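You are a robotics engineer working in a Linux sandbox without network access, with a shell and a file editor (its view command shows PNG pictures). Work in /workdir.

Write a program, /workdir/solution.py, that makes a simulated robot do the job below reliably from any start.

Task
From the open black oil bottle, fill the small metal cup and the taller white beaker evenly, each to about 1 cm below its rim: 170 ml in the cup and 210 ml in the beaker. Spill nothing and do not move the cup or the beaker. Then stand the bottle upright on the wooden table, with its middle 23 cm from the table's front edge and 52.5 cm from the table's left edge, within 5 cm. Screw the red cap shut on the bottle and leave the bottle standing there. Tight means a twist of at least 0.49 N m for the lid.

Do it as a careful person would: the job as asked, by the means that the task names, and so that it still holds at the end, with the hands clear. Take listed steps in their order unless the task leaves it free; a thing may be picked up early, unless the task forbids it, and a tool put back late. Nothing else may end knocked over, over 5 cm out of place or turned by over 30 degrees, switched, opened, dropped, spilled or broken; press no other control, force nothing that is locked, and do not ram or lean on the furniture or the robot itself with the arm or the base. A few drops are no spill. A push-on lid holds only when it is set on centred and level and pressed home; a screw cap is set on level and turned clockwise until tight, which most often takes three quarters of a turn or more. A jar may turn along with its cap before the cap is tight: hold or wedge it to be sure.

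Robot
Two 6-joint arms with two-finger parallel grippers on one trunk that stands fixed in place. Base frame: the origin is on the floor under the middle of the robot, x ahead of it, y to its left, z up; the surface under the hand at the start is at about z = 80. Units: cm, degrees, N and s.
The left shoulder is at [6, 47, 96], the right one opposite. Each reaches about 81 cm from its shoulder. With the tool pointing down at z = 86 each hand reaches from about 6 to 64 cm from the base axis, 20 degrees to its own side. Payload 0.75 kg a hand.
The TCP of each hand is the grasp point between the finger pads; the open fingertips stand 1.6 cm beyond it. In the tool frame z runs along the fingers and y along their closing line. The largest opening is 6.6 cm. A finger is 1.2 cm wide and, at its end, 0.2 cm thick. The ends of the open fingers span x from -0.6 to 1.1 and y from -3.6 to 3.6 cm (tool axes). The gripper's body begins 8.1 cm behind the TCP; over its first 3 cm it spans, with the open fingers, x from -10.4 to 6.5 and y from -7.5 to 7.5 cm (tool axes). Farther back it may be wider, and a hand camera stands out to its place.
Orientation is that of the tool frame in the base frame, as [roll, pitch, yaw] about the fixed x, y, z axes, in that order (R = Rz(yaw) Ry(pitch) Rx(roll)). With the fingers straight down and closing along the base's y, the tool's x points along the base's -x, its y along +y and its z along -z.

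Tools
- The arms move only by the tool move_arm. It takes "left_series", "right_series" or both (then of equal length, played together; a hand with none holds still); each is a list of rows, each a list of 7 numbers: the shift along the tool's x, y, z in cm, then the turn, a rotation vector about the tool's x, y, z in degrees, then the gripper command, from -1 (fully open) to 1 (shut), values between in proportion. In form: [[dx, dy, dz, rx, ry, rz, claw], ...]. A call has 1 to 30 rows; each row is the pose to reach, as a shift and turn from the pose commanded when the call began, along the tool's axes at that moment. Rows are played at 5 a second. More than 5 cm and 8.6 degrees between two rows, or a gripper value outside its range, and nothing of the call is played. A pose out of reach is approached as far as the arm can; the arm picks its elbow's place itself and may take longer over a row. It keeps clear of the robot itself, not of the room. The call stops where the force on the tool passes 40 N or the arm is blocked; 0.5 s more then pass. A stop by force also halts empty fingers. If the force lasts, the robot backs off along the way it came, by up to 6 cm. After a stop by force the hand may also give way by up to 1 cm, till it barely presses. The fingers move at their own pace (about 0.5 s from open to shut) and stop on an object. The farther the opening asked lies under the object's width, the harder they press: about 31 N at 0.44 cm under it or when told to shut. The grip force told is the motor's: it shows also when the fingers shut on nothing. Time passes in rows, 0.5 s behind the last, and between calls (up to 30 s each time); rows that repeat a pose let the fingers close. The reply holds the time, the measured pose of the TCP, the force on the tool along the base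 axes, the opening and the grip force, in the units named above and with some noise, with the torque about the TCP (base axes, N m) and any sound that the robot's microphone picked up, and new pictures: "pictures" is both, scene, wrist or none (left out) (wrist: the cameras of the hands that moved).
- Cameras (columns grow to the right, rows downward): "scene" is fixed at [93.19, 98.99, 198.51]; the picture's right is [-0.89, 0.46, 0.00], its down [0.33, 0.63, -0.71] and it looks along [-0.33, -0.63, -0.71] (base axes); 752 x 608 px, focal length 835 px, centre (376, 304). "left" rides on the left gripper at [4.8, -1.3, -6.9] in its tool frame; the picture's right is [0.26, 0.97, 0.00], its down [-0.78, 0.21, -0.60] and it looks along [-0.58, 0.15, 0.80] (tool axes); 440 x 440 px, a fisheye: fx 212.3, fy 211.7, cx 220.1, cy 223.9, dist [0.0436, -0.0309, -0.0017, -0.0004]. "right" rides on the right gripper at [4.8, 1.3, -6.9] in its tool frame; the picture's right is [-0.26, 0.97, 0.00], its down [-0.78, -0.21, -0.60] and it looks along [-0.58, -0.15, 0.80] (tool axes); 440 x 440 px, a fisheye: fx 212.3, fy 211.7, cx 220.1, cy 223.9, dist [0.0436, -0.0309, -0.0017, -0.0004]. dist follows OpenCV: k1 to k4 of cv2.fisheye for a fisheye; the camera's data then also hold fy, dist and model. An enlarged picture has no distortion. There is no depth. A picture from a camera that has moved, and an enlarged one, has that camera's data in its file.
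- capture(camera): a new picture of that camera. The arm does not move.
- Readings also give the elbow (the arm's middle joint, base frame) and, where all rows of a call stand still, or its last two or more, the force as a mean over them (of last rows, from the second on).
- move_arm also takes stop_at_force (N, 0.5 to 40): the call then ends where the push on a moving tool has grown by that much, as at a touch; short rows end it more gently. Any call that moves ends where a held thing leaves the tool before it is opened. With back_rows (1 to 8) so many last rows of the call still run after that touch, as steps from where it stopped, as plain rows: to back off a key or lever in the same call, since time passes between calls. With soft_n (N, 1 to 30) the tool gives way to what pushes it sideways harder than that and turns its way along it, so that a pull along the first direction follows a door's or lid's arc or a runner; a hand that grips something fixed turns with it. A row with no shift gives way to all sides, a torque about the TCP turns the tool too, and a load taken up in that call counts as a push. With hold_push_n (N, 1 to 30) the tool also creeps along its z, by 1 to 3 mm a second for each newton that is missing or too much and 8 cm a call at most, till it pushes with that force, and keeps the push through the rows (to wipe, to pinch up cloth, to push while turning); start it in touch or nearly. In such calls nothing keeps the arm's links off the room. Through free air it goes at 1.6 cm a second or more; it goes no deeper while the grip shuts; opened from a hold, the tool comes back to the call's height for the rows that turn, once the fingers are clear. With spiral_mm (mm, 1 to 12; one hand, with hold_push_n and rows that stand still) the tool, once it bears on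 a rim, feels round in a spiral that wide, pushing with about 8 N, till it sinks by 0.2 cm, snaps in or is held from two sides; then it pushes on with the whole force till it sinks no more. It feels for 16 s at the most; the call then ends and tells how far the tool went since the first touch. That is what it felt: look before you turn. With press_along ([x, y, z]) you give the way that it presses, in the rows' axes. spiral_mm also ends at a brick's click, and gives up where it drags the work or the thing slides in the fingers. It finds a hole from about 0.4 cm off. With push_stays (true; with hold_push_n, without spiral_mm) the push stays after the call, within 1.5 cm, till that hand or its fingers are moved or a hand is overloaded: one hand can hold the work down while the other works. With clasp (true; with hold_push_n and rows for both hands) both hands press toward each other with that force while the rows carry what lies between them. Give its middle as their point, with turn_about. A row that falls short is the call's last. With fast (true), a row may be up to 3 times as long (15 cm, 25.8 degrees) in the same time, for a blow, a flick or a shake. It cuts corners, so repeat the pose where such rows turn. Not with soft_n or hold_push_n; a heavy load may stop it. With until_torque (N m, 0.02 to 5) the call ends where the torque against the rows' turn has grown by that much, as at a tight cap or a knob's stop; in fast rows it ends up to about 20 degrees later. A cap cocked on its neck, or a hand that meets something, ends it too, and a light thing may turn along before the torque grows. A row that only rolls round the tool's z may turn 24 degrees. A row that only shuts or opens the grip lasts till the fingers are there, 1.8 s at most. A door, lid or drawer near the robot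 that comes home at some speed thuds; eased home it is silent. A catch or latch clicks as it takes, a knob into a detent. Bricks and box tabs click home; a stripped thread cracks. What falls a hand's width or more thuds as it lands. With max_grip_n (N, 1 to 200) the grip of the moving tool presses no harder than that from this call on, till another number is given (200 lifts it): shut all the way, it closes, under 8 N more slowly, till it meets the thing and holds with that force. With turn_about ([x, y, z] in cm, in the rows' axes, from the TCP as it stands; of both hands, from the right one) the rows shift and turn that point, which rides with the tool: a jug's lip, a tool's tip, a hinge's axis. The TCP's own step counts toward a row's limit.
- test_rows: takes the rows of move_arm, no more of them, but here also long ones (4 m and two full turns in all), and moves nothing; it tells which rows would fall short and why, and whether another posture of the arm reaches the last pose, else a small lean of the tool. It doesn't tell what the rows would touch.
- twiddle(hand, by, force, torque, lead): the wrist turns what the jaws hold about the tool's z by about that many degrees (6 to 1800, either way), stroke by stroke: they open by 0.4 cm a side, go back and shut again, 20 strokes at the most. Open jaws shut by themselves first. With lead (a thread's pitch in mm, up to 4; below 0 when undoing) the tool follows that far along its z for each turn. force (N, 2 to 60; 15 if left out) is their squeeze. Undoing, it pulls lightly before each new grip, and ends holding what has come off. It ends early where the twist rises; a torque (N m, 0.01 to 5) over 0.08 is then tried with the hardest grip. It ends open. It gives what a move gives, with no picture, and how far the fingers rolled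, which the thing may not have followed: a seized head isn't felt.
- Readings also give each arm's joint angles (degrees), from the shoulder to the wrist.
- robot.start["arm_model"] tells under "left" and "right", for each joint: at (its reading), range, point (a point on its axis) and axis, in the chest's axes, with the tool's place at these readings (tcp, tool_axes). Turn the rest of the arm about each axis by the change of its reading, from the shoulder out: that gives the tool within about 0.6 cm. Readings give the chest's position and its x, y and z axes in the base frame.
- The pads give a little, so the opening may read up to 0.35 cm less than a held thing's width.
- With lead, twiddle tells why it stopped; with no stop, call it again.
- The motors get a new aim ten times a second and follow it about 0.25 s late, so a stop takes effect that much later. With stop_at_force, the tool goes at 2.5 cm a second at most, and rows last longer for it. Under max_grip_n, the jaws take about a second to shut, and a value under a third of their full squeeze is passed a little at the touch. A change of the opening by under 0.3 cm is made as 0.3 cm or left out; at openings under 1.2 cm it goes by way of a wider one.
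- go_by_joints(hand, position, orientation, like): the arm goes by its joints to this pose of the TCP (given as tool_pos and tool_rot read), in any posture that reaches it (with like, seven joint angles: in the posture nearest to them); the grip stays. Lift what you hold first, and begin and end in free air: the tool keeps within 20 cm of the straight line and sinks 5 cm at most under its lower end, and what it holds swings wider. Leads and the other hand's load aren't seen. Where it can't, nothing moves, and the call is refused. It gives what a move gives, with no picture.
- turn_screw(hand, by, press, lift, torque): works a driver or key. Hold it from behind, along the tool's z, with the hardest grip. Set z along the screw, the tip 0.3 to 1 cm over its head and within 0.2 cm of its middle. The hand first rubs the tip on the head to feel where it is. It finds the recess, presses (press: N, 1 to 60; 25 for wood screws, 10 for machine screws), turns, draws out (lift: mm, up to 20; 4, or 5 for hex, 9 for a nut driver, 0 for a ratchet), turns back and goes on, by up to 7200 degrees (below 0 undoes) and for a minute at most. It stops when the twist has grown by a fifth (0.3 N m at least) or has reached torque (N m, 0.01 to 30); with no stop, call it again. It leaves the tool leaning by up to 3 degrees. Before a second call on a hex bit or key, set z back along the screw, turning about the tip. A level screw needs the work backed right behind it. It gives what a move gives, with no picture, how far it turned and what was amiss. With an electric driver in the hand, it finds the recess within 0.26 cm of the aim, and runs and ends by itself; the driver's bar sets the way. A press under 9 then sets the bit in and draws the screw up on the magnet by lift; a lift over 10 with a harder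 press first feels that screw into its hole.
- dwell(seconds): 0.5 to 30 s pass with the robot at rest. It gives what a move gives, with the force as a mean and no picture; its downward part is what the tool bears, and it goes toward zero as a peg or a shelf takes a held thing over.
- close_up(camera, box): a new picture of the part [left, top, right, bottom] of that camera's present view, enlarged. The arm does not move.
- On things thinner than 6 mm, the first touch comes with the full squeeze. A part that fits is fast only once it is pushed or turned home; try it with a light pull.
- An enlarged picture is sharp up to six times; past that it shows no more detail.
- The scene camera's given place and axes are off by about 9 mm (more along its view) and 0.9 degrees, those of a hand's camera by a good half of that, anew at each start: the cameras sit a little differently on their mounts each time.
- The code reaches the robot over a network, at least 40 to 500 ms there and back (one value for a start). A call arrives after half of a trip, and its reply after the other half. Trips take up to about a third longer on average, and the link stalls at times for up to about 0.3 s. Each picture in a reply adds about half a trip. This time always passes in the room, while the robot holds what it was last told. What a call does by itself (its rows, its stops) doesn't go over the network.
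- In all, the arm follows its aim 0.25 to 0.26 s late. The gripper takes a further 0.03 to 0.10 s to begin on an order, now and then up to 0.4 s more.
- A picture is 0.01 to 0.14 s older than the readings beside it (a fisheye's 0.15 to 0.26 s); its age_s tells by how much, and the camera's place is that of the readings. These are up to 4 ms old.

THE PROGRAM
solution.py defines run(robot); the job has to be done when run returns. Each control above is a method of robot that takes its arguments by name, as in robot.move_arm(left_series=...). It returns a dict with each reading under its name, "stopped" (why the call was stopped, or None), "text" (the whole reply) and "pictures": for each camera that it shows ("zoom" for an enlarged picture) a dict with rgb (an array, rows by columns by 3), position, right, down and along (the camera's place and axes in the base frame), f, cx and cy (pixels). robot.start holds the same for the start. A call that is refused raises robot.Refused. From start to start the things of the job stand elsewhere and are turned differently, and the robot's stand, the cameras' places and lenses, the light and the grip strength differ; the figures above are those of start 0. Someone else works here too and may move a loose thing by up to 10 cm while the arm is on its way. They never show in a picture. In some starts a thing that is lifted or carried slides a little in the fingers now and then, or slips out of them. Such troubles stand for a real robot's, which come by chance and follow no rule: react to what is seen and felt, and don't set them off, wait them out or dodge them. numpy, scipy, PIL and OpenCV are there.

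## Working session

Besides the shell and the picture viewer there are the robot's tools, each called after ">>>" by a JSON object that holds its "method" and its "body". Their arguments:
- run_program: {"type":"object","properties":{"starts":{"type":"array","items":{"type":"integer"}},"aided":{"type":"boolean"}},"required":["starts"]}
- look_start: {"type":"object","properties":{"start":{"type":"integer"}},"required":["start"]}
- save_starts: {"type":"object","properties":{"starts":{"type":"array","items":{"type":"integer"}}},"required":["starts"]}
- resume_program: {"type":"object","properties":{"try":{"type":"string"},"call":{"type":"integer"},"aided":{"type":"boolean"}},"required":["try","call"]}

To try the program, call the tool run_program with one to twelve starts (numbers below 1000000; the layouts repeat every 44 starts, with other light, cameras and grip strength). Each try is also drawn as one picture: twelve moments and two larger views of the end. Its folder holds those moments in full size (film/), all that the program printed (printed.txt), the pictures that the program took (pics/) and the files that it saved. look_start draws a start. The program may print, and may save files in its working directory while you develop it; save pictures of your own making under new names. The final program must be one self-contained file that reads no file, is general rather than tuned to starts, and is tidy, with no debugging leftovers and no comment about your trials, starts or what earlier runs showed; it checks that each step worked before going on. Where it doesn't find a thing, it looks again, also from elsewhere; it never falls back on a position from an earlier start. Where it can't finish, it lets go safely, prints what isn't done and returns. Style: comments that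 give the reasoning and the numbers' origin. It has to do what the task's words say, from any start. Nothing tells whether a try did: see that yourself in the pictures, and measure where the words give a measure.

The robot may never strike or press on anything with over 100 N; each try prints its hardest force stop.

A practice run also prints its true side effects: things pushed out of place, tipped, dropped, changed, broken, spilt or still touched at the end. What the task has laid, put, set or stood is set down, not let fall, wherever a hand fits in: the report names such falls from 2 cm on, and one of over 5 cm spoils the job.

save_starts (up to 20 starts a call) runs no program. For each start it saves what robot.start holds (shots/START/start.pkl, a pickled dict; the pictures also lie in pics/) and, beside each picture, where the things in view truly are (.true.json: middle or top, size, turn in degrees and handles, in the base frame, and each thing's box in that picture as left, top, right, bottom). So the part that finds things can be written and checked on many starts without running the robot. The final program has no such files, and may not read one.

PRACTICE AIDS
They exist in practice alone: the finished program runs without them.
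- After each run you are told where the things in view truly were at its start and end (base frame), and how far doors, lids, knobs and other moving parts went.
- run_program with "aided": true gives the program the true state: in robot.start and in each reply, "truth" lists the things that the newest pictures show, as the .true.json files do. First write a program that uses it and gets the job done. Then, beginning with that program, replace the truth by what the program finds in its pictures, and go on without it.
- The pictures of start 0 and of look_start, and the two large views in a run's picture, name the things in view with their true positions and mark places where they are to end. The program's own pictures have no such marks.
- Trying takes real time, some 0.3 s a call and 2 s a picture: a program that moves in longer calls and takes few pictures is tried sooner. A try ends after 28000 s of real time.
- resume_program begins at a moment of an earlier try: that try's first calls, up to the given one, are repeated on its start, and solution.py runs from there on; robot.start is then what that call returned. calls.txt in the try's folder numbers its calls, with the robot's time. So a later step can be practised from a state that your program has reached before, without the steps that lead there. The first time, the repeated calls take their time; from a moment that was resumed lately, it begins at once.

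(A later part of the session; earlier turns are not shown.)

View /workdir/m.png

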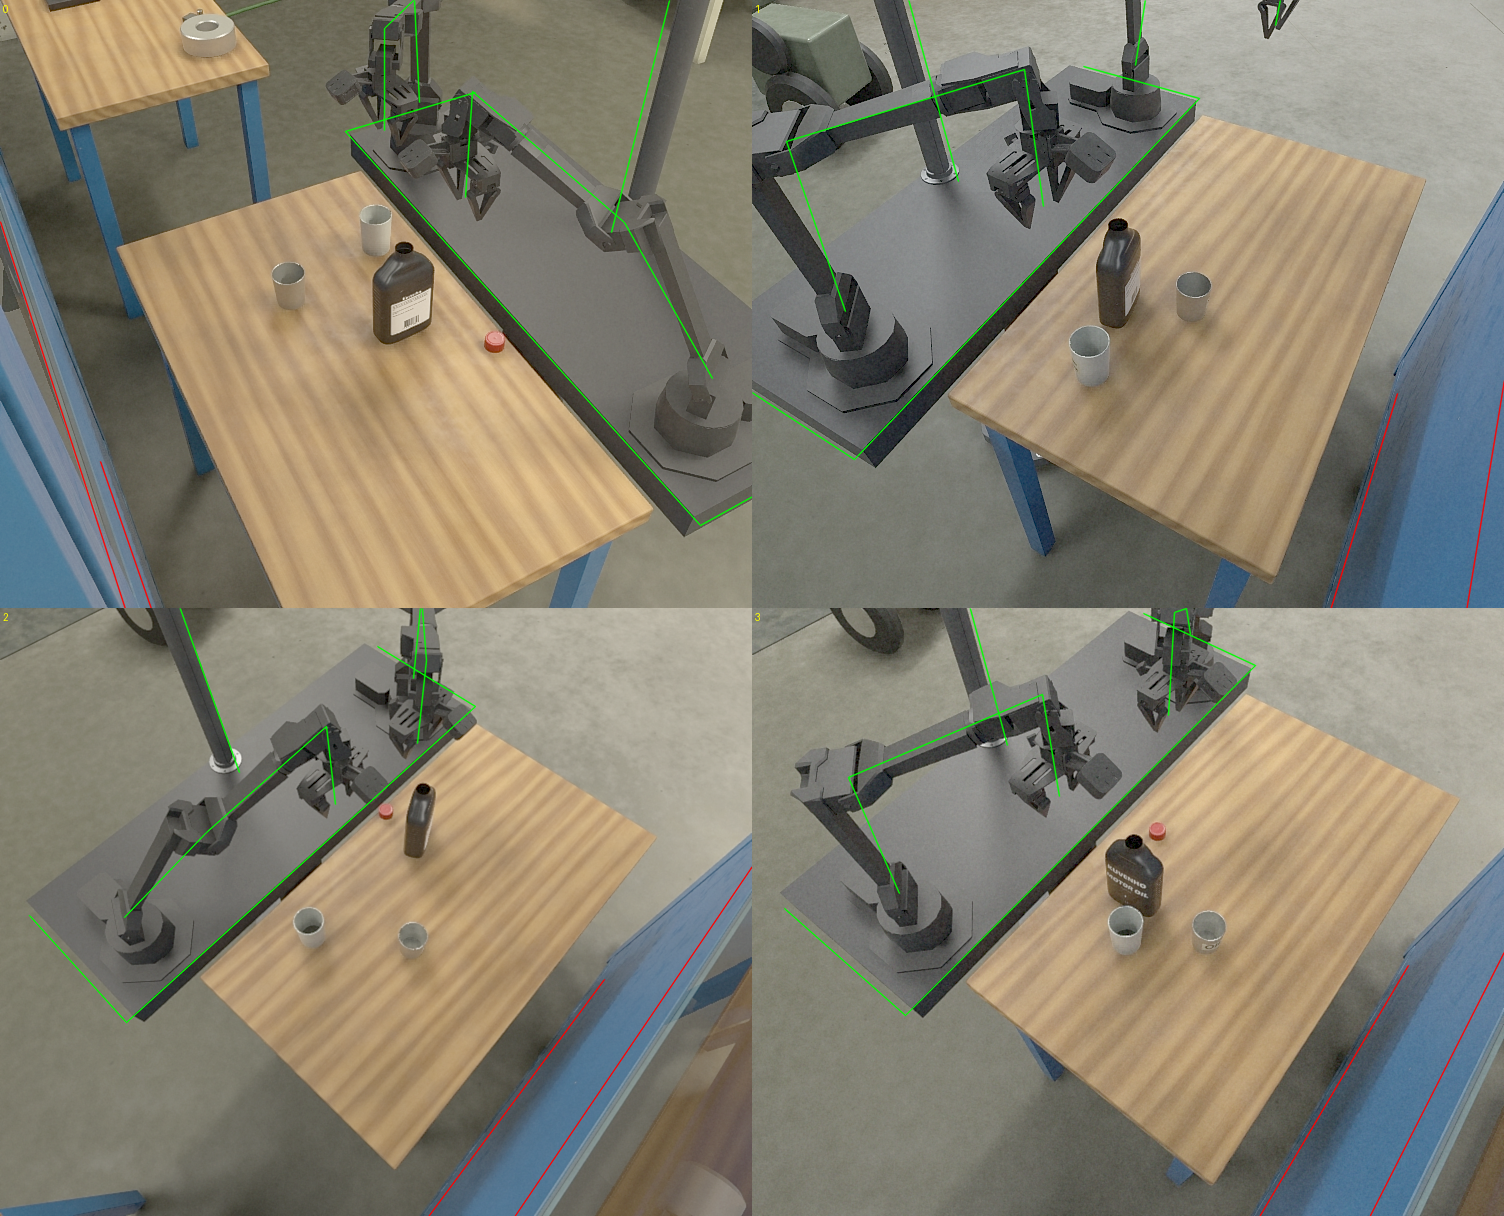

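```bash
cd /workdir; ls; wc -l src/* exp/* dev/*.py; cat src/a_base.py src/b_arm.py
```

```text
__pycache__
build.sh
dev
exp
m.png
pics
runs
shots
solution.py
src
start0
  107 src/a_base.py
  217 src/b_arm.py
   60 src/c_view.py
  162 src/d_shape.py
  153 src/e_fit.py
   52 src/f_things.py
   18 exp/common.py
   12 exp/e1.py
   25 exp/e2.py
   15 exp/e3.py
   21 exp/e4.py
   36 exp/e5.py
   94 dev/bundle.py
   23 dev/camerr.py
   15 dev/fing.py
   55 dev/fitfinger.py
   59 dev/fitshape.py
   26 dev/fittable.py
   26 dev/hidden.py
   18 dev/hidden2.py
   20 dev/lag.py
   13 dev/lay.py
   16 dev/lib.py
   10 dev/mont.py
   13 dev/pics.py
   18 dev/plat.py
 1284 total
import math

import cv2
import numpy as np
from scipy import ndimage
from scipy.optimize import least_squares
from scipy.spatial.transform import Rotation

UP = np.array([0.0, 0.0, 1.0])


class Unfinished(Exception):
    """A step could not be done; the text says which."""


# ---------------------------------------------------------------------------------------------
# Geometry. A pose is a 4 x 4 matrix; lengths are in cm and angles in degrees.
# ---------------------------------------------------------------------------------------------

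def unit(v):
    v = np.asarray(v, float)
    return v / np.linalg.norm(v, axis=-1, keepdims=True)


def rot_y(a):
    c, s = math.cos(math.radians(a)), math.sin(math.radians(a))
    return np.array([[c, 0.0, s], [0.0, 1.0, 0.0], [-s, 0.0, c]])


def rot_z(a):
    c, s = math.cos(math.radians(a)), math.sin(math.radians(a))
    return np.array([[c, -s, 0.0], [s, c, 0.0], [0.0, 0.0, 1.0]])


def rot_vec(v):
    return cv2.Rodrigues(np.radians(np.asarray(v, float)))[0]


def vec_of(R):
    return Rotation.from_matrix(R).as_rotvec(degrees=True)


def heading(a):
    return rot_z(a)[:, 0]


def azimuth(v):
    return math.degrees(math.atan2(v[1], v[0]))


def wrap(a, period=360.0):
    return (a + period / 2) % period - period / 2


def angle_between(a, b):
    return math.degrees(math.acos(np.clip(unit(a) @ unit(b), -1.0, 1.0)))


def pose(R=None, p=(0.0, 0.0, 0.0)):
    T = np.eye(4)
    if R is not None:
        T[:3, :3] = R
    T[:3, 3] = p
    return T


def inverse(T):
    return pose(T[:3, :3].T, -T[:3, :3].T @ T[:3, 3])


def apply(T, points):
    return np.asarray(points, float) @ T[:3, :3].T + T[:3, 3]


def shifted(T, d):
    return pose(T[:3, :3], T[:3, 3] + d)


def turned(T, v, about):
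    """T turned by the rotation vector v (base axes) about a point."""
    R = rot_vec(v)
    return pose(R @ T[:3, :3], about + R @ (T[:3, 3] - about))


def gap(A, B):
    """Distance and angle between two poses."""
    cos = (np.trace(A[:3, :3].T @ B[:3, :3]) - 1) / 2
    return np.linalg.norm(A[:3, 3] - B[:3, 3]), math.degrees(math.acos(np.clip(cos, -1, 1)))


def blend(A, B, t):
    R = A[:3, :3] @ rot_vec(t * vec_of(A[:3, :3].T @ B[:3, :3]))
    return pose(R, (1 - t) * A[:3, 3] + t * B[:3, 3])


def line(A, B, step=2.5, turn=5.0):
    """Poses from just after A up to B, evenly spaced."""
    d, a = gap(A, B)
    n = max(1, math.ceil(max(d / step, a / turn)))
    return [blend(A, B, (i + 1) / n) for i in range(n)]


def tool_axes(az, pitch, roll=0.0):
    """Fingers toward azimuth az, pitched down by pitch; at roll 0 the hand's camera is below."""
    return rot_z(az) @ rot_y(90.0 + pitch) @ rot_z(roll)


# ---------------------------------------------------------------------------------------------
# The arms
# ---------------------------------------------------------------------------------------------

JOINTS = [0, 1, 3, 4, 5, 6]     # the third of the seven joints in the readings is a dummy
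OPEN, SHUT = -1.0, 1.0
FULL_OPENING = 6.6
# Half width of each joint's friction band: a joint stays put until its command is this far off.
FRICTION = np.array([0.16, 0.94, 0.42, 0.15, 0.25, 0.17])


class Kinematics:
    """Closed-form model of one arm (waist, shoulder, elbow, three wrist axes through a point)."""

    def __init__(self, start, side):
        m = start["arm_model"][side]
        chest = np.array(start["chest position"])
        pts = np.array(m["point"]) + chest
        self.sign = m["axis"][0][2]                     # the left arm's readings are mirrored
        self.shoulder = pts[1]
        self.upper = np.linalg.norm(pts[3] - pts[1])
        self.fore = np.linalg.norm(pts[5] - pts[3])
        self.hand = np.linalg.norm(np.array(m["tcp"]) + chest - pts[5])
        upper = rot_z(-self.sign * m["at"][0]) @ (pts[3] - pts[1])
        self.bend = math.degrees(math.atan2(upper[0], upper[2])) - m["at"][1]
        self.low, self.high = np.array(m["range"])[JOINTS].T

    def chain(self, q):
        """Elbow, wrist and tool pose at the joint angles q."""
        waist = rot_z(self.sign * q[0])
        elbow = self.shoulder + self.upper * (waist @ rot_y(q[1] + self.bend))[:, 2]
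        fore = waist @ rot_y(q[1] + q[2])
        wrist = elbow + self.fore * fore[:, 2]
        R = fore @ rot_z(self.sign * q[3]) @ rot_y(q[4]) @ rot_z(self.sign * q[5])
        return elbow, wrist, pose(R, wrist + self.hand * R[:, 2])

    def solve(self, T):
        """Both wrist solutions for a pose, elbow up; joint ranges are not applied."""
        w = T[:3, 3] - self.hand * T[:3, 2] - self.shoulder
        d = math.sqrt(w @ w)
        if not 12.0 < d < self.upper + self.fore - 0.05:
            return []
        az = azimuth(w)
        lean = math.degrees(math.atan2(math.hypot(w[0], w[1]), w[2]))
        a = math.degrees(math.acos((self.upper ** 2 + d * d - self.fore ** 2) / (2 * self.upper * d)))
        b = math.degrees(math.acos((self.fore ** 2 + d * d - self.upper ** 2) / (2 * self.fore * d)))
        q1 = lean - a - self.bend
        M = (rot_z(az) @ rot_y(lean + b)).T @ T[:3, :3]
        pitch = math.degrees(math.acos(max(-1.0, min(1.0, M[2, 2]))))
        r1 = math.degrees(math.atan2(M[1, 2], M[0, 2]))
        r2 = math.degrees(math.atan2(M[2, 1], -M[2, 0]))
        s = self.sign
        return [np.array([s * az, q1, lean + b - q1, wrap(s * (r1 + f)), k * pitch, wrap(s * (r2 + f))])
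                for k, f in ((1, 0.0), (-1, 180.0))]

    def margin(self, q):
        """Degrees to the nearest joint stop, to the stretched elbow or to the straight wrist."""
        return min((q - self.low).min(), (self.high - q).min(), q[2] - self.bend - 8.0,
                   abs(q[4]) - 8.0)

    def follow(self, q, poses):
        """Joint angles along a path of poses that begins near q, or None where it breaks."""
        out = []
        for T in poses:
            near = [s for s in self.solve(T) if s[4] * q[4] > 0]
            if not near:
                return None
            nxt = q + wrap(near[0] - q)
            if np.abs(nxt - q).max() > 45.0:
                return None
            out.append(nxt)
            q = nxt
        return out


class Hand:
    """One arm: keeps the commanded pose, which move_arm's rows are counted from."""

    def __init__(self, rig, side):
        self.rig, self.side = rig, side
        self.kin = Kinematics(rig.robot.start, side)
        self.claw = OPEN
        self.commanded = self.pose
        self.bias = np.zeros(6)         # what the model of sag leaves over, learnt while moving
        self.load = 0.0                 # kg in the fingers

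    def reading(self, name):
        return self.rig.last[f"{self.side}_{name}"]

    @property
    def pose(self):
        R = Rotation.from_euler("xyz", self.reading("tool_rot"), degrees=True).as_matrix()
        return pose(R, self.reading("tool_pos"))

    @property
    def joints(self):
        return np.array(self.reading("joint angles"))[JOINTS]

    @property
    def opening(self):
        return self.reading("opening")

    def play(self, poses, claw=None, **options):
        """Commands the poses, one a row. Returns why the robot stopped, or None."""
        if claw is not None:
            self.claw = claw
        for i in range(0, len(poses), 30):
            part, lag = poses[i:i + 30], inverse(self.pose) @ self.commanded
            steps = [inverse(self.commanded) @ T for T in part]
            rows = [[*map(float, D[:3, 3]), *map(float, vec_of(D[:3, :3])), float(self.claw)]
                    for D in steps]
            reply = self.rig.call("move_arm", **{f"{self.side}_series": rows}, **options)
            if reply["stopped"]:
                self.commanded = self.pose @ lag
                return reply["stopped"]
            self.commanded = part[-1]
        return None

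    def sag(self, q):
        """How far the joints' commands must lie beyond q for gravity. The factors (degrees per
        cm of lever) come from comparing commands with readings in free air, with and without load."""
        elbow, wrist, T = self.kin.chain(q)
        out = heading(self.kin.sign * q[0])
        upper, fore = (elbow - self.kin.shoulder) @ out, (wrist - elbow) @ out
        hand = (T[:3, 3] - wrist) @ out
        sag = np.zeros(6)
        sag[1] = -0.1 - 0.035 * upper - 0.021 * fore - 0.008 * hand
        sag[2] = -0.013 * fore - 0.005 * hand
        sag[1] -= self.load * 0.017 * (upper + fore + hand)
        sag[2] -= self.load * 0.008 * (fore + hand)
        return sag + self.bias

    def move(self, path, speed=12.0, spin=25.0, rest=True, learn=True, **options):
        """Moves so that the readings follow a path of poses, with a soft start and end (at most
        speed cm/s and spin degrees/s). Each joint's command leads by its friction band in the way
        it goes, and with rest returns to the band's middle, where the joint doesn't creep."""
        knots = [self.pose] + list(path)
        cost = [max(d / speed, a / spin, 1e-6) for d, a in map(gap, knots[:-1], knots[1:])]
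        ends = np.concatenate([[0.0], np.cumsum(cost)])
        n = max(1, math.ceil(ends[-1] * 5 * math.pi / 2))
        poses = []
        for i in range(1, n + 1):
            t = ends[-1] * (1 - math.cos(math.pi * i / n)) / 2
            k = min(np.searchsorted(ends, t, side="right") - 1, len(cost) - 1)
            poses.append(blend(knots[k], knots[k + 1], (t - ends[k]) / cost[k]))
        joints = self.kin.follow(self.joints, [knots[0]] + poses)
        if joints is None:
            raise Unfinished(f"the {self.side} arm has no way to where it should go")
        slack, commands = np.zeros(6), []
        for before, q in zip(joints, joints[1:]):
            slack = np.clip(slack + (q - before) / 0.08, -1.0, 1.0)
            commands.append(q + self.sag(q) + slack * FRICTION)
        if rest:
            commands += [commands[-1]] * 2 + [joints[-1] + self.sag(joints[-1])]
        stopped = self.play([self.kin.chain(q)[2] for q in commands], **options)
        if learn and not stopped:
            moved = np.abs(slack) > 0.9
            self.bias = np.clip(self.bias + 0.5 * moved * (joints[-1] - self.joints), -1.5, 1.5)
        return stopped

    def settle(self, T, within=0.15, tries=3, **options):
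        """Corrects until the reading is at T."""
        for _ in range(tries):
            d, a = gap(self.pose, T)
            if d < within and a < 5 * within:
                break
            stopped = self.move([T], speed=4.0, spin=12.0, **options)
            if stopped:
                return stopped
        return None

    def jump(self, q):
        """Goes by the joints to the posture q."""
        T = self.kin.chain(q)[2]
        like = np.zeros(7)
        like[JOINTS] = q
        angles = Rotation.from_matrix(T[:3, :3]).as_euler("xyz", degrees=True)
        reply = self.rig.call("go_by_joints", hand=self.side, position=T[:3, 3].tolist(),
                              orientation=angles.tolist(), like=like.tolist())
        self.commanded = self.pose if reply["stopped"] else T
        return reply["stopped"]

    def grip(self, claw, rows=1, **options):
        return self.play([self.commanded] * rows, claw=claw, **options)


class Rig:
    """The robot with its newest readings."""

    def __init__(self, robot):
        self.robot = robot
        self.last = dict(robot.start)
        self.left, self.right = Hand(self, "left"), Hand(self, "right")

    def call(self, name, **arguments):
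        reply = getattr(self.robot, name)(**arguments)
        self.last.update(reply)
        return reply

    def other(self, hand):
        return self.left if hand is self.right else self.right

    def look(self, camera):
        return View(self.call("capture", camera=camera)["pictures"][camera], camera)

    def zoom(self, view, points, margin=0.2, most=6.0):
        """An enlarged picture of the part of a camera's view that holds the points."""
        uv = view.project(points)
        size = np.array(view.rgb.shape[1::-1], float)
        middle = (uv.min(0) + uv.max(0)) / 2
        share = np.clip(((uv.max(0) - uv.min(0)) * (1 + 2 * margin) / size).max(), 1 / most, 0.9)
        half = size * share / 2
        middle = np.clip(middle, half, size - half)
        box = [float(v) for v in (*(middle - half), *(middle + half))]
        return View(self.call("close_up", camera=view.camera, box=box)["pictures"]["zoom"], view.camera)
```

```bash
cd /workdir; cat src/c_view.py src/d_shape.py src/e_fit.py src/f_things.py; cat exp/common.py dev/lib.py build.sh
```

```text
# ---------------------------------------------------------------------------------------------
# Pictures
# ---------------------------------------------------------------------------------------------

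class View:
    """A picture with its camera. T is the camera's pose (x right, y down, z along the view)."""

    def __init__(self, data, camera):
        self.camera = camera
        self.rgb = np.asarray(data["rgb"])
        self.f = np.array([data["f"], data.get("fy", data["f"])], float)
        self.c = np.array([data["cx"], data["cy"]], float) - 0.5    # pixel middles are whole numbers
        self.dist = np.asarray(data["dist"]) if data.get("model") == "fisheye" else None
        u, _, vt = np.linalg.svd(np.array([data["right"], data["down"], data["along"]], float).T)
        self.given = pose(u @ vt, data["position"])
        self.T = self.given
        self.pixels = self.rgb.astype(np.float32)
        self.hidden = np.zeros(self.rgb.shape[:2], np.uint8)
        if self.dist is not None:       # a fisheye's picture is round
            self.hidden[:] = 1
            cv2.circle(self.hidden, tuple(int(v) for v in self.c), int(1.06 * self.f[0]), 0, -1)
        self.maps = {}
        # The weakest edge that counts: a few times what the picture's grain alone gives.
        slope = ndimage.gaussian_filter(self.pixels.mean(2), 1.2, order=(0, 1))
        self.grain = max(1.0, 4.0 * float(np.percentile(np.abs(slope), 40)))

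    def usable(self, uv):
        """Whether these pixels lie in the picture and nothing known hides them."""
        h, w = self.hidden.shape
        u, v = np.rint(uv[..., 0]).astype(int), np.rint(uv[..., 1]).astype(int)
        inside = (u >= 3) & (u < w - 3) & (v >= 3) & (v < h - 3)
        return inside & (self.hidden[np.clip(v, 0, h - 1), np.clip(u, 0, w - 1)] == 0)

    def warp(self, t):
        k, s = self.dist, t * t
        return t * (1 + s * (k[0] + s * (k[1] + s * (k[2] + s * k[3]))))

    def project(self, points, T=None):
        T = self.T if T is None else T
        p = (np.asarray(points, float) - T[:3, 3]) @ T[:3, :3]
        if self.dist is None:
            return self.c + self.f * p[..., :2] / np.maximum(p[..., 2:], 1e-3)
        r = np.maximum(np.linalg.norm(p[..., :2], axis=-1, keepdims=True), 1e-9)
        t = np.arctan2(r, p[..., 2:])
        return self.c + self.f * p[..., :2] / r * (self.warp(np.minimum(t, 1.4)) + np.maximum(t - 1.4, 0))

    def rays(self, uv):
        xy = (np.asarray(uv, float) - self.c) / self.f
        if self.dist is None:
            return unit(np.concatenate([xy, np.ones_like(xy[..., :1])], -1)) @ self.T[:3, :3].T
        r = np.maximum(np.linalg.norm(xy, axis=-1, keepdims=True), 1e-9)
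        grid = np.linspace(0.0, 1.4, 400)
        t = np.interp(r, self.warp(grid), grid)
        return np.concatenate([xy / r * np.sin(t), np.cos(t)], -1) @ self.T[:3, :3].T

    def on_plane(self, uv, z):
        d = self.rays(uv)
        return self.T[:3, 3] + d * (z - self.T[2, 3]) / np.minimum(d[..., 2:], -1e-3)


# ---------------------------------------------------------------------------------------------
# Shapes, and how their outlines are found in a picture
# ---------------------------------------------------------------------------------------------

GREY = np.array([[1, 1, 1]]) / 3.0
COLOUR = np.array([[1 / 3, 1 / 3, 1 / 3], [0.9, 0.0, -0.9]])
WOOD = np.array([[-1.0, 0.0, 1.0]])             # grows from the orange table to anything else
REDNESS = np.array([[-0.55, 1.0, -0.15]])       # grows from the red cap to anything else


def box_ring(z, a, b, r, n=10):
    """Rectangle of half sides a and b with corners of radius r, at height z."""
    t = np.linspace(0.0, np.pi / 2, n)
    quarter = np.stack([a - r + r * np.cos(t), b - r + r * np.sin(t), np.full(n, z)], 1)
    return np.concatenate([quarter, quarter[::-1] * [-1, 1, 1], quarter * [-1, -1, 1],
                           quarter[::-1] * [1, -1, 1]])


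def circle(z, r, n=72):
    t = np.linspace(0.0, 2 * np.pi, n, endpoint=False)
    return np.stack([r * np.cos(t), r * np.sin(t), np.full(n, z)], 1)


class Shape:
    """A solid through level rings, origin under its middle. channels are the colour mixes in
    which its edge shows; with one mix only, that must grow from the inside to the outside."""

    def __init__(self, rings, channels, rim=None):
        self.rings, self.channels, self.rim = rings, channels, rim
        self.points = np.concatenate(rings)
        self.low, self.high = self.points.min(0), self.points.max(0)
        self.middle = (self.low + self.high) / 2
        self.height = self.high[2]
        self.size = np.linalg.norm(self.high - self.low)

    def outline(self, eye, count=150):
        """Points of the outline as seen from eye (own frame) and the outward direction at each."""
        ahead = unit(self.middle - eye)
        side = unit(np.cross(ahead, [0.02, 0.01, 1.0]))
        axes = np.array([side, np.cross(ahead, side), ahead]).T

        def flat(p):
            q = (p - eye) @ axes
            return q[:, :2] / np.maximum(q[:, 2:], 0.3)

        every = flat(self.points)
        corner, scale = every.min(0), 380.0 / np.ptp(every, axis=0).max()
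        mask = np.zeros((400, 400), np.uint8)
        points, outward, probes = [], [], []
        spacing = cv2.arcLength(cv2.convexHull(every.astype(np.float32)), True) / count
        for lower, upper in zip(self.rings, self.rings[1:]):
            p = np.concatenate([lower, upper])
            p = p[cv2.convexHull(flat(p).astype(np.float32), returnPoints=False)[:, 0]]
            uv = flat(p)
            cv2.fillConvexPoly(mask, np.int32(((uv - corner) * scale + 10) * 16), 1, shift=4)
            along = np.roll(p, -1, 0) - p
            length = np.linalg.norm(np.roll(uv, -1, 0) - uv, axis=1)
            ends = np.cumsum(length)
            s = np.arange(spacing / 2, ends[-1], spacing)
            k = np.searchsorted(ends, s)
            on = p[k] + along[k] * (1 - (ends[k] - s) / length[k])[:, None]
            out = unit(np.cross(along[k], on - eye))
            out *= np.sign(((on - p.mean(0)) * out).sum(1))[:, None]
            probe = flat(on) * scale + 2.2 * unit(flat(on + 0.01 * out) - flat(on))
            points.append(on), outward.append(out), probes.append(probe - corner * scale + 10)
        points, outward = np.concatenate(points), np.concatenate(outward)
        u, v = np.clip(np.rint(np.concatenate(probes)).astype(int), 0, 399).T
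        free = mask[v, u] == 0
        points, outward = points[free], outward[free]
        if self.rim and eye[2] > self.height + 0.2 * np.linalg.norm(eye[:2]):
            # The inner edge of a rim lies inside the outline but shows as well.
            if self.high[0] - self.rim < 0.15:      # so thin that its outer edge is not told apart
                low = points[:, 2] < self.height - 1e-6
                points, outward = points[low], outward[low]
            ring = circle(self.height, self.rim, count // 2)
            out = unit(np.cross(np.cross(UP, ring), ring - eye))
            out *= np.sign((out[:, :2] * ring[:, :2]).sum(1))[:, None]
            points, outward = np.concatenate([points, ring]), np.concatenate([outward, out])
        return points, outward


class Segments:
    """Straight edges, each (from, to, a point on its inner side); used like a Shape."""

    def __init__(self, edges, channels):
        self.edges, self.channels = np.array(edges, float), channels
        self.middle = np.zeros(3)

    def visible(self, eye):
        return self.edges

    def outline(self, eye, count=150):
        edges = self.visible(eye)
        lengths = np.linalg.norm(edges[:, 1] - edges[:, 0], axis=1)
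        points, outward = [], []
        for (a, b, inner), share in zip(edges, lengths / lengths.sum()):
            on = a + np.linspace(0.06, 0.94, max(5, round(count * share)))[:, None] * (b - a)
            out = unit(np.cross(b - a, on - eye))
            points.append(on), outward.append(out * np.sign(((on - inner) * out).sum(1))[:, None])
        return np.concatenate(points), np.concatenate(outward)


class Slab(Segments):
    """A table top, origin in the middle of its upper face."""

    def __init__(self, depth, width, thickness, channels):
        self.half, self.thickness = np.array([depth, width]) / 2, thickness
        c = [np.array([x * depth / 2, y * width / 2, 0.0]) for x, y in ((1, 1), (-1, 1), (-1, -1), (1, -1))]
        super().__init__([(c[i], c[(i + 1) % 4], np.zeros(3)) for i in range(4)], channels)

    def visible(self, eye):
        # Where the eye is beyond a side, that side shows, and the outline is its lower edge.
        edges = self.edges.copy()
        for edge in edges:
            middle = (edge[0] + edge[1]) / 2
            if (eye - middle) @ middle > 0:
                edge[:2, 2] = -self.thickness
        return edges


def sample(image, uv):
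    uv = uv.astype(np.float32)
    flat = uv.reshape(-1, uv.shape[-2], 2)
    out = cv2.remap(image, flat[..., 0], flat[..., 1], cv2.INTER_LINEAR, borderMode=cv2.BORDER_REPLICATE)
    return out.reshape(uv.shape[:-1] + image.shape[2:])


def edge_profiles(view, uv, normal, reach, channels, blur=1.0):
    """Edge strength at whole pixel steps from -reach to reach along each normal."""
    pad = int(3 * blur) + 1
    steps = np.arange(-reach - pad, reach + pad + 1.0)
    across = np.stack([-normal[:, 1], normal[:, 0]], 1)
    grid = uv[:, None] + steps[None, :, None] * normal[:, None]
    strip = sum(sample(view.pixels, grid + k * blur * across[:, None]) for k in (-2, -1, 0, 1, 2)) / 5
    slope = ndimage.gaussian_filter1d(strip @ channels.T, blur, axis=1, order=1)[:, pad:-pad]
    strength = np.maximum(slope[..., 0], 0) if len(channels) == 1 else np.linalg.norm(slope, axis=2)
    return strength * blur * view.usable(grid[:, pad:-pad])


def find_edges(view, shape, T, reach, count=150):
    """For a shape at pose T: its outline's points in view (own frame), the edge found near each in
    the picture (NaN for none), the outline's normal there, and the share of it that is in view."""
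    points, outward = shape.outline(apply(inverse(T), view.T[:3, 3]), count)
    uv = view.project(apply(T, points))
    normal = unit(view.project(apply(T, points + 0.01 * outward)) - uv)
    seen = view.usable(uv)
    if seen.sum() < 8:
        return points[:0], uv[:0], normal[:0], 0.0
    points, uv, normal = points[seen], uv[seen], normal[seen]
    reach = int(math.ceil(reach)) + 1
    strength = edge_profiles(view, uv, normal, reach, shape.channels)
    # Of the local peaks take the strongest, with a leaning toward the expected place.
    inner = strength[:, 1:-1]
    peak = (inner >= strength[:, :-2]) & (inner > strength[:, 2:]) & (inner > view.grain)
    offsets = np.arange(-reach + 1.0, reach)
    k = np.argmax(peak * np.sqrt(inner) * np.exp(-0.7 * (offsets / reach) ** 2), 1)
    rows = np.arange(len(k))
    a, b, c = (strength[rows, k + i] for i in range(3))
    shift = offsets[k] + 0.5 * (a - c) / np.minimum(a - 2 * b + c, -1e-6)
    return points, uv + np.where(peak[rows, k], shift, np.nan)[:, None] * normal, normal, seen.mean()


# ---------------------------------------------------------------------------------------------
# Fitting poses of cameras and things to the edges in pictures
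# ---------------------------------------------------------------------------------------------

class Node:
    """A pose to be fitted. spread holds how far it may be off at first (one sigma): three shifts
    and three turns about the pivot, along axes (the base's by default). Zero keeps it fixed."""

    def __init__(self, T, spread=(0.0,) * 6, pivot=(0.0, 0.0, 0.0), axes=None):
        self.prior, self.spread = T.copy(), np.array(spread, float)
        self.pivot = apply(T, pivot)
        self.axes = np.eye(3) if axes is None else axes
        self.x = np.zeros(6)            # the offset from the prior, in sigmas

    @property
    def T(self):
        d = self.x * self.spread
        return shifted(turned(self.prior, self.axes @ d[3:], self.pivot), self.axes @ d[:3])

    def motion(self, points):
        """How base-frame points that ride on this pose move with x: (points, 3, 6)."""
        arm = points - self.pivot - self.axes @ (self.x * self.spread)[:3]
        turn = np.radians(np.cross(self.axes.T[None], arm[:, None])).transpose(0, 2, 1)
        return np.concatenate([np.broadcast_to(self.axes, turn.shape), turn], 2) * self.spread


class Sight:
    """One shape in one picture. After a fit, match is the share of its outline in view that lies
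    on an edge, and shown the share that is in view."""

    def __init__(self, view, camera, shape, thing, slack=0.03, count=150):
        self.view, self.camera, self.shape, self.thing = view, camera, shape, thing
        self.slack, self.count = slack, count       # slack: how true the shape is, cm
        self.match = self.shown = 0.0

    def slopes(self, points, nodes):
        """Pixels of the points (own frame), and how they move with the nodes' x."""
        self.view.T = self.camera.T
        world = apply(self.thing.T, points)
        uv = self.view.project(world)
        lens = np.stack([self.view.project(world + 0.01 * e) - uv for e in np.eye(3)], 2) / 0.01
        J = np.zeros((len(uv), 2, 6 * len(nodes)))
        for i, node in enumerate(nodes):
            sign = (node is self.thing) - (node is self.camera)
            if sign:
                J[:, :, 6 * i:6 * i + 6] = sign * lens @ node.motion(world)
        return uv, J, np.linalg.norm(lens, axis=2).mean(1)

    def outline(self, count):
        self.view.T = self.camera.T
        T = self.thing.T
        points, outward = self.shape.outline(apply(inverse(T), self.view.T[:3, 3]), count)
        uv = self.view.project(apply(T, points))
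        return points, unit(self.view.project(apply(T, points + 0.01 * outward)) - uv)


BINS = 16


def edge_maps(view, channels, shrink, spread):
    """For each of 16 edge directions, a map of 0 to 1 of such edges within spread pixels."""
    key = (channels.tobytes(), shrink)
    if key not in view.maps:
        small = cv2.resize(view.pixels, None, fx=1 / shrink, fy=1 / shrink, interpolation=cv2.INTER_AREA)
        small = cv2.GaussianBlur(small, (0, 0), 0.8) @ channels.T.astype(np.float32)
        gy, gx = np.gradient(small, axis=(0, 1))
        total = (gx * gx + gy * gy).sum(2) + 1e-3
        hidden = cv2.resize(view.hidden, small.shape[1::-1], interpolation=cv2.INTER_NEAREST) > 0
        maps = []
        for a in np.arange(BINS) * 2 * math.pi / BINS:
            g = gx * math.cos(a) + gy * math.sin(a)
            g = (np.maximum(g, 0) ** 2 if len(channels) == 1 else g * g).sum(2)
            m = g / (g + 25.0) * (g / total) ** 2       # half at 5 grey levels a pixel
            m[hidden] = 0.25
            maps.append(m)
        view.maps[key] = {0: np.array(maps)}
    levels = view.maps[key]
    if spread not in levels:
        disc = cv2.getStructuringElement(cv2.MORPH_ELLIPSE, (spread | 1, spread | 1))
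        levels[spread] = np.array([cv2.GaussianBlur(cv2.dilate(m, disc), (0, 0), 0.5 * spread)
                                   for m in levels[0]])
    return levels[spread]


def edge_score(view, channels, uv, normal, shrink, spread):
    """Mean of the edge maps at outlines uv (..., points, 2) with those normals."""
    maps = edge_maps(view, channels, shrink, spread)
    k = np.rint(np.arctan2(normal[..., 1], normal[..., 0]) * BINS / (2 * math.pi)).astype(int) % BINS
    u, v = (np.floor((uv[..., i] + 0.5) / shrink).astype(int) for i in (0, 1))
    h, w = maps.shape[1:]
    inside = (u >= 0) & (u < w) & (v >= 0) & (v < h)
    return np.where(inside, maps[k, np.clip(v, 0, h - 1), np.clip(u, 0, w - 1)], 0.25).mean(-1)


def search(sights, nodes, shrink=1, spreads=(9, 9, 5, 5, 3, 3, 2, 2), tries=1500):
    """Coarse fit: draws poses from the priors and narrows in on those whose outlines meet edges."""
    rng = np.random.default_rng(0)
    free = np.concatenate([n.spread > 0 for n in nodes])
    mean, cov = np.concatenate([n.x for n in nodes]), np.diag(free * 1.3)
    for spread in spreads:
        here = np.concatenate([n.x for n in nodes])
        x = mean + rng.multivariate_normal(np.zeros(len(mean)), cov, tries, method="eigh") * free
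        score = -0.002 * (x * x).sum(1)
        for s in sights:
            points, normal = s.outline(s.count // 2)
            uv, J, _ = s.slopes(points, nodes)
            moved = uv + ((x - here) @ J.reshape(-1, len(here)).T).reshape(tries, -1, 2)
            score += edge_score(s.view, s.shape.channels, moved, normal, shrink, spread)
        best = x[np.argsort(-score)[:tries // 25]]
        mean, cov = best[:len(best) // 2].mean(0), 1.5 * np.cov(best.T)
        for i, node in enumerate(nodes):
            node.x = mean[6 * i:6 * i + 6].copy()


def refine(sights, nodes, reaches=(4.0, 2.5, 1.5, 1.0)):
    """Fine fit by robust least squares. A reach counts in tolerances: 1 px plus the shape's slack.
    Returns the covariance of the nodes' x."""
    for reach in reaches:
        rows, misses, scales, weights = [], [], [], []
        for s in sights:
            s.view.T = s.camera.T
            ppcm = s.view.f[0] / np.linalg.norm(apply(s.thing.T, s.shape.middle) - s.view.T[:3, 3])
            points, edge, normal, s.shown = find_edges(
                s.view, s.shape, s.thing.T, 1.5 * reach * (1.0 + s.slack * ppcm), s.count)
            found = np.isfinite(edge[:, 0])
            s.match = 0.0
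            if found.sum() < 6:
                continue
            uv, J, scale = s.slopes(points[found], nodes)
            tolerance = 1.0 + s.slack * scale
            miss = ((edge[found] - uv) * normal[found]).sum(1) / tolerance
            s.match = (np.abs(miss) < 1.0).sum() / len(found)
            rows.append(np.einsum("ni,nij->nj", normal[found], J) / tolerance[:, None])
            misses.append(miss), scales.append(np.full(len(miss), 0.5 * reach))
            # Neighbours on an outline share their errors: it counts as some 25 points of 0.5 tolerance.
            weights.append(np.full(len(miss), 100.0 / s.count))
        here = np.concatenate([n.x for n in nodes])
        H = np.eye(len(here))
        if not rows:
            break
        J, miss, scale, weight = map(np.concatenate, (rows, misses, scales, weights))
        step = np.zeros(len(here))
        for _ in range(6):
            w = weight / (1 + ((miss - J @ step) / scale) ** 2) ** 2
            H = J.T @ (J * w[:, None]) + np.eye(len(here))
            step = np.linalg.solve(H, J.T @ (w * miss) - here)
        for i, node in enumerate(nodes):
            node.x = node.x + step[6 * i:6 * i + 6]
    for s in sights:
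        s.view.T = s.camera.T
    return np.linalg.inv(H)


# ---------------------------------------------------------------------------------------------
# The things of the job. Their measures were taken from enlarged pictures from many sides.
# ---------------------------------------------------------------------------------------------

TABLE_Z = 80.0
TABLE_DEPTH, TABLE_WIDTH = 60.0, 105.0
TABLE = Slab(TABLE_DEPTH - 0.3, TABLE_WIDTH - 0.35, 3.95, WOOD)     # its edges are rounded
CUP = Shape([circle(0.0, 2.78), circle(7.5, 3.28)], COLOUR, rim=3.15)
BEAKER = Shape([circle(0.0, 3.0), circle(9.0, 3.39)], COLOUR, rim=3.19)
CAP = Shape([circle(0.0, 1.96), circle(1.8, 1.93), circle(2.15, 1.84)], REDNESS)
BOTTLE = Shape([box_ring(*row) for row in (
    (0.0, 5.2, 2.15, 1.4), (0.3, 5.65, 2.65, 2.0), (1.0, 5.83, 2.72, 1.8), (15.0, 5.8, 2.75, 1.95),
    (15.7, 5.5, 2.66, 2.0), (16.4, 4.9, 2.2, 1.35), (17.1, 4.16, 1.95, 1.3), (17.8, 3.4, 2.1, 1.5),
    (18.5, 2.7, 2.25, 1.95), (19.1, 2.1, 2.05, 1.9), (19.6, 1.67, 1.67, 1.67),
    (21.04, 1.67, 1.67, 1.67))], GREY)

# One finger as the hand's camera sees it (tool axes, y from its pad): the two corners of the tip,
# and points far back on the inner and the outer ridge.
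FINGER = np.array([[0.86, 0.05, 1.71], [-0.13, 0.0, 1.57], [-2.71, 0.72, -5.64], [2.13, 2.93, -4.68]])
# The bulge of its root, which hides more of the picture.
FINGER_ROOT = np.array([[x, y, z] for x, z in ((1.9, -3.6), (2.8, -4.6), (2.9, -6.0), (2.0, -8.5),
                                                (-2.7, -6.3), (-2.2, -8.5)) for y in (0.7, 3.0)])


def finger_edges(opening):
    edges = []
    for side in (1, -1):
        a, b, c, d = (FINGER + [0, opening / 2, 0]) * [1, side, 1]
        inner = (a + b + c + d) / 4
        edges += [(a, b, inner), (b, c, inner), (a, d, inner)]
    return Segments(edges, GREY)


def hide_solid(view, points, grow=3):
    """Marks what a convex solid (base-frame corners) covers in a picture."""
    i, j = np.triu_indices(len(points), 1)
    t = np.linspace(0.0, 1.0, 7)[:, None, None]
    cloud = (points[i] * (1 - t) + points[j] * t).reshape(-1, 3)
    ahead = unit(cloud - view.T[:3, 3]) @ view.T[:3, 2] > 0.2
    if ahead.sum() > 2:
        hull = cv2.convexHull(np.clip(view.project(cloud[ahead]), -3000, 3000).astype(np.int32))
        cv2.fillConvexPoly(view.hidden, hull, 1)
        cv2.polylines(view.hidden, [hull], True, 1, 2 * grow + 1)
        view.maps.clear()


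def hide_fingers(view, tool, opening):
    for side in (1, -1):
        for part in (np.concatenate([FINGER, FINGER[3:] * [1, 0.25, 1]]), FINGER_ROOT):
            hide_solid(view, apply(tool, (part + [0, opening / 2, 0]) * [1, side, 1]))


import pickle
def truth(rig, name):
    for t in rig.last.get('truth', []):
        if name in t['name']:
            rig.__dict__.setdefault('known', {})[name] = t
    return rig.__dict__.get('known', {}).get(name)
def tpos(rig, name):
    t = truth(rig, name)
    return None if t is None else np.array(t.get('centre', t.get('top')))
def cube(c, r):
    return np.array([c + np.array(r) * [x, y, z] for x in (-1, 1) for y in (-1, 1) for z in (-1, 1)])
LOG=open('log.txt','w')
np.set_printoptions(suppress=True, linewidth=200)
def log(*a):
    print(*a,file=LOG,flush=True)
def st(rig,h,tag,thing=None):
    b=truth(rig,thing) if thing else {}
    log(tag,'t',rig.last['time'],'tcp',h.pose[:3,3].round(2),'lag',(h.commanded[:3,3]-h.pose[:3,3]).round(2),vec_of(h.commanded[:3,:3]@h.pose[:3,:3].T).round(1),'q',h.joints.round(1),'op',h.opening,'F',h.reading('wrist_force'),*[v for k,v in (b or {}).items() if k not in('name','size','box','foot_top_z')], rig.last['stopped'] or '')
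import glob,pickle,json,sys,time
exec(''.join(open(f).read() for f in sorted(glob.glob('/workdir/src/[a-y]_*.py'))))
from PIL import Image
sys.path.insert(0,'/workdir/dev')
from mont import mont
np.set_printoptions(suppress=True,precision=2,linewidth=200)
def load_view(path,camera=None):
    d=json.load(open(path[:-4]+'.json'));d['rgb']=np.array(Image.open(path).convert('RGB'))
    return View(d,camera or path[:-4].split('_')[-1])
def tpose(t):
    c=t['centre'];return pose(rot_z(t['yaw']),[c[0],c[1],80.0])
def bright(v,g=0.7): return np.ascontiguousarray((255*(v.rgb/255.)**g).astype(np.uint8))
def draw(im,v,shape,T,col=(0,255,0),r=1):
    p,_=shape.outline(apply(inverse(T),v.T[:3,3]),150)
    for u in v.project(apply(T,p)): cv2.circle(im,tuple(np.int32(u*16)),r*16,col,-1,cv2.LINE_AA,4)
    return im
#!/bin/bash
# usage: build.sh main.py [modules...]  -> solution.py
cd /workdir
cat src/[a-y]_*.py "$@" > solution.py
python3 -m py_compile solution.py && wc -l solution.py
```

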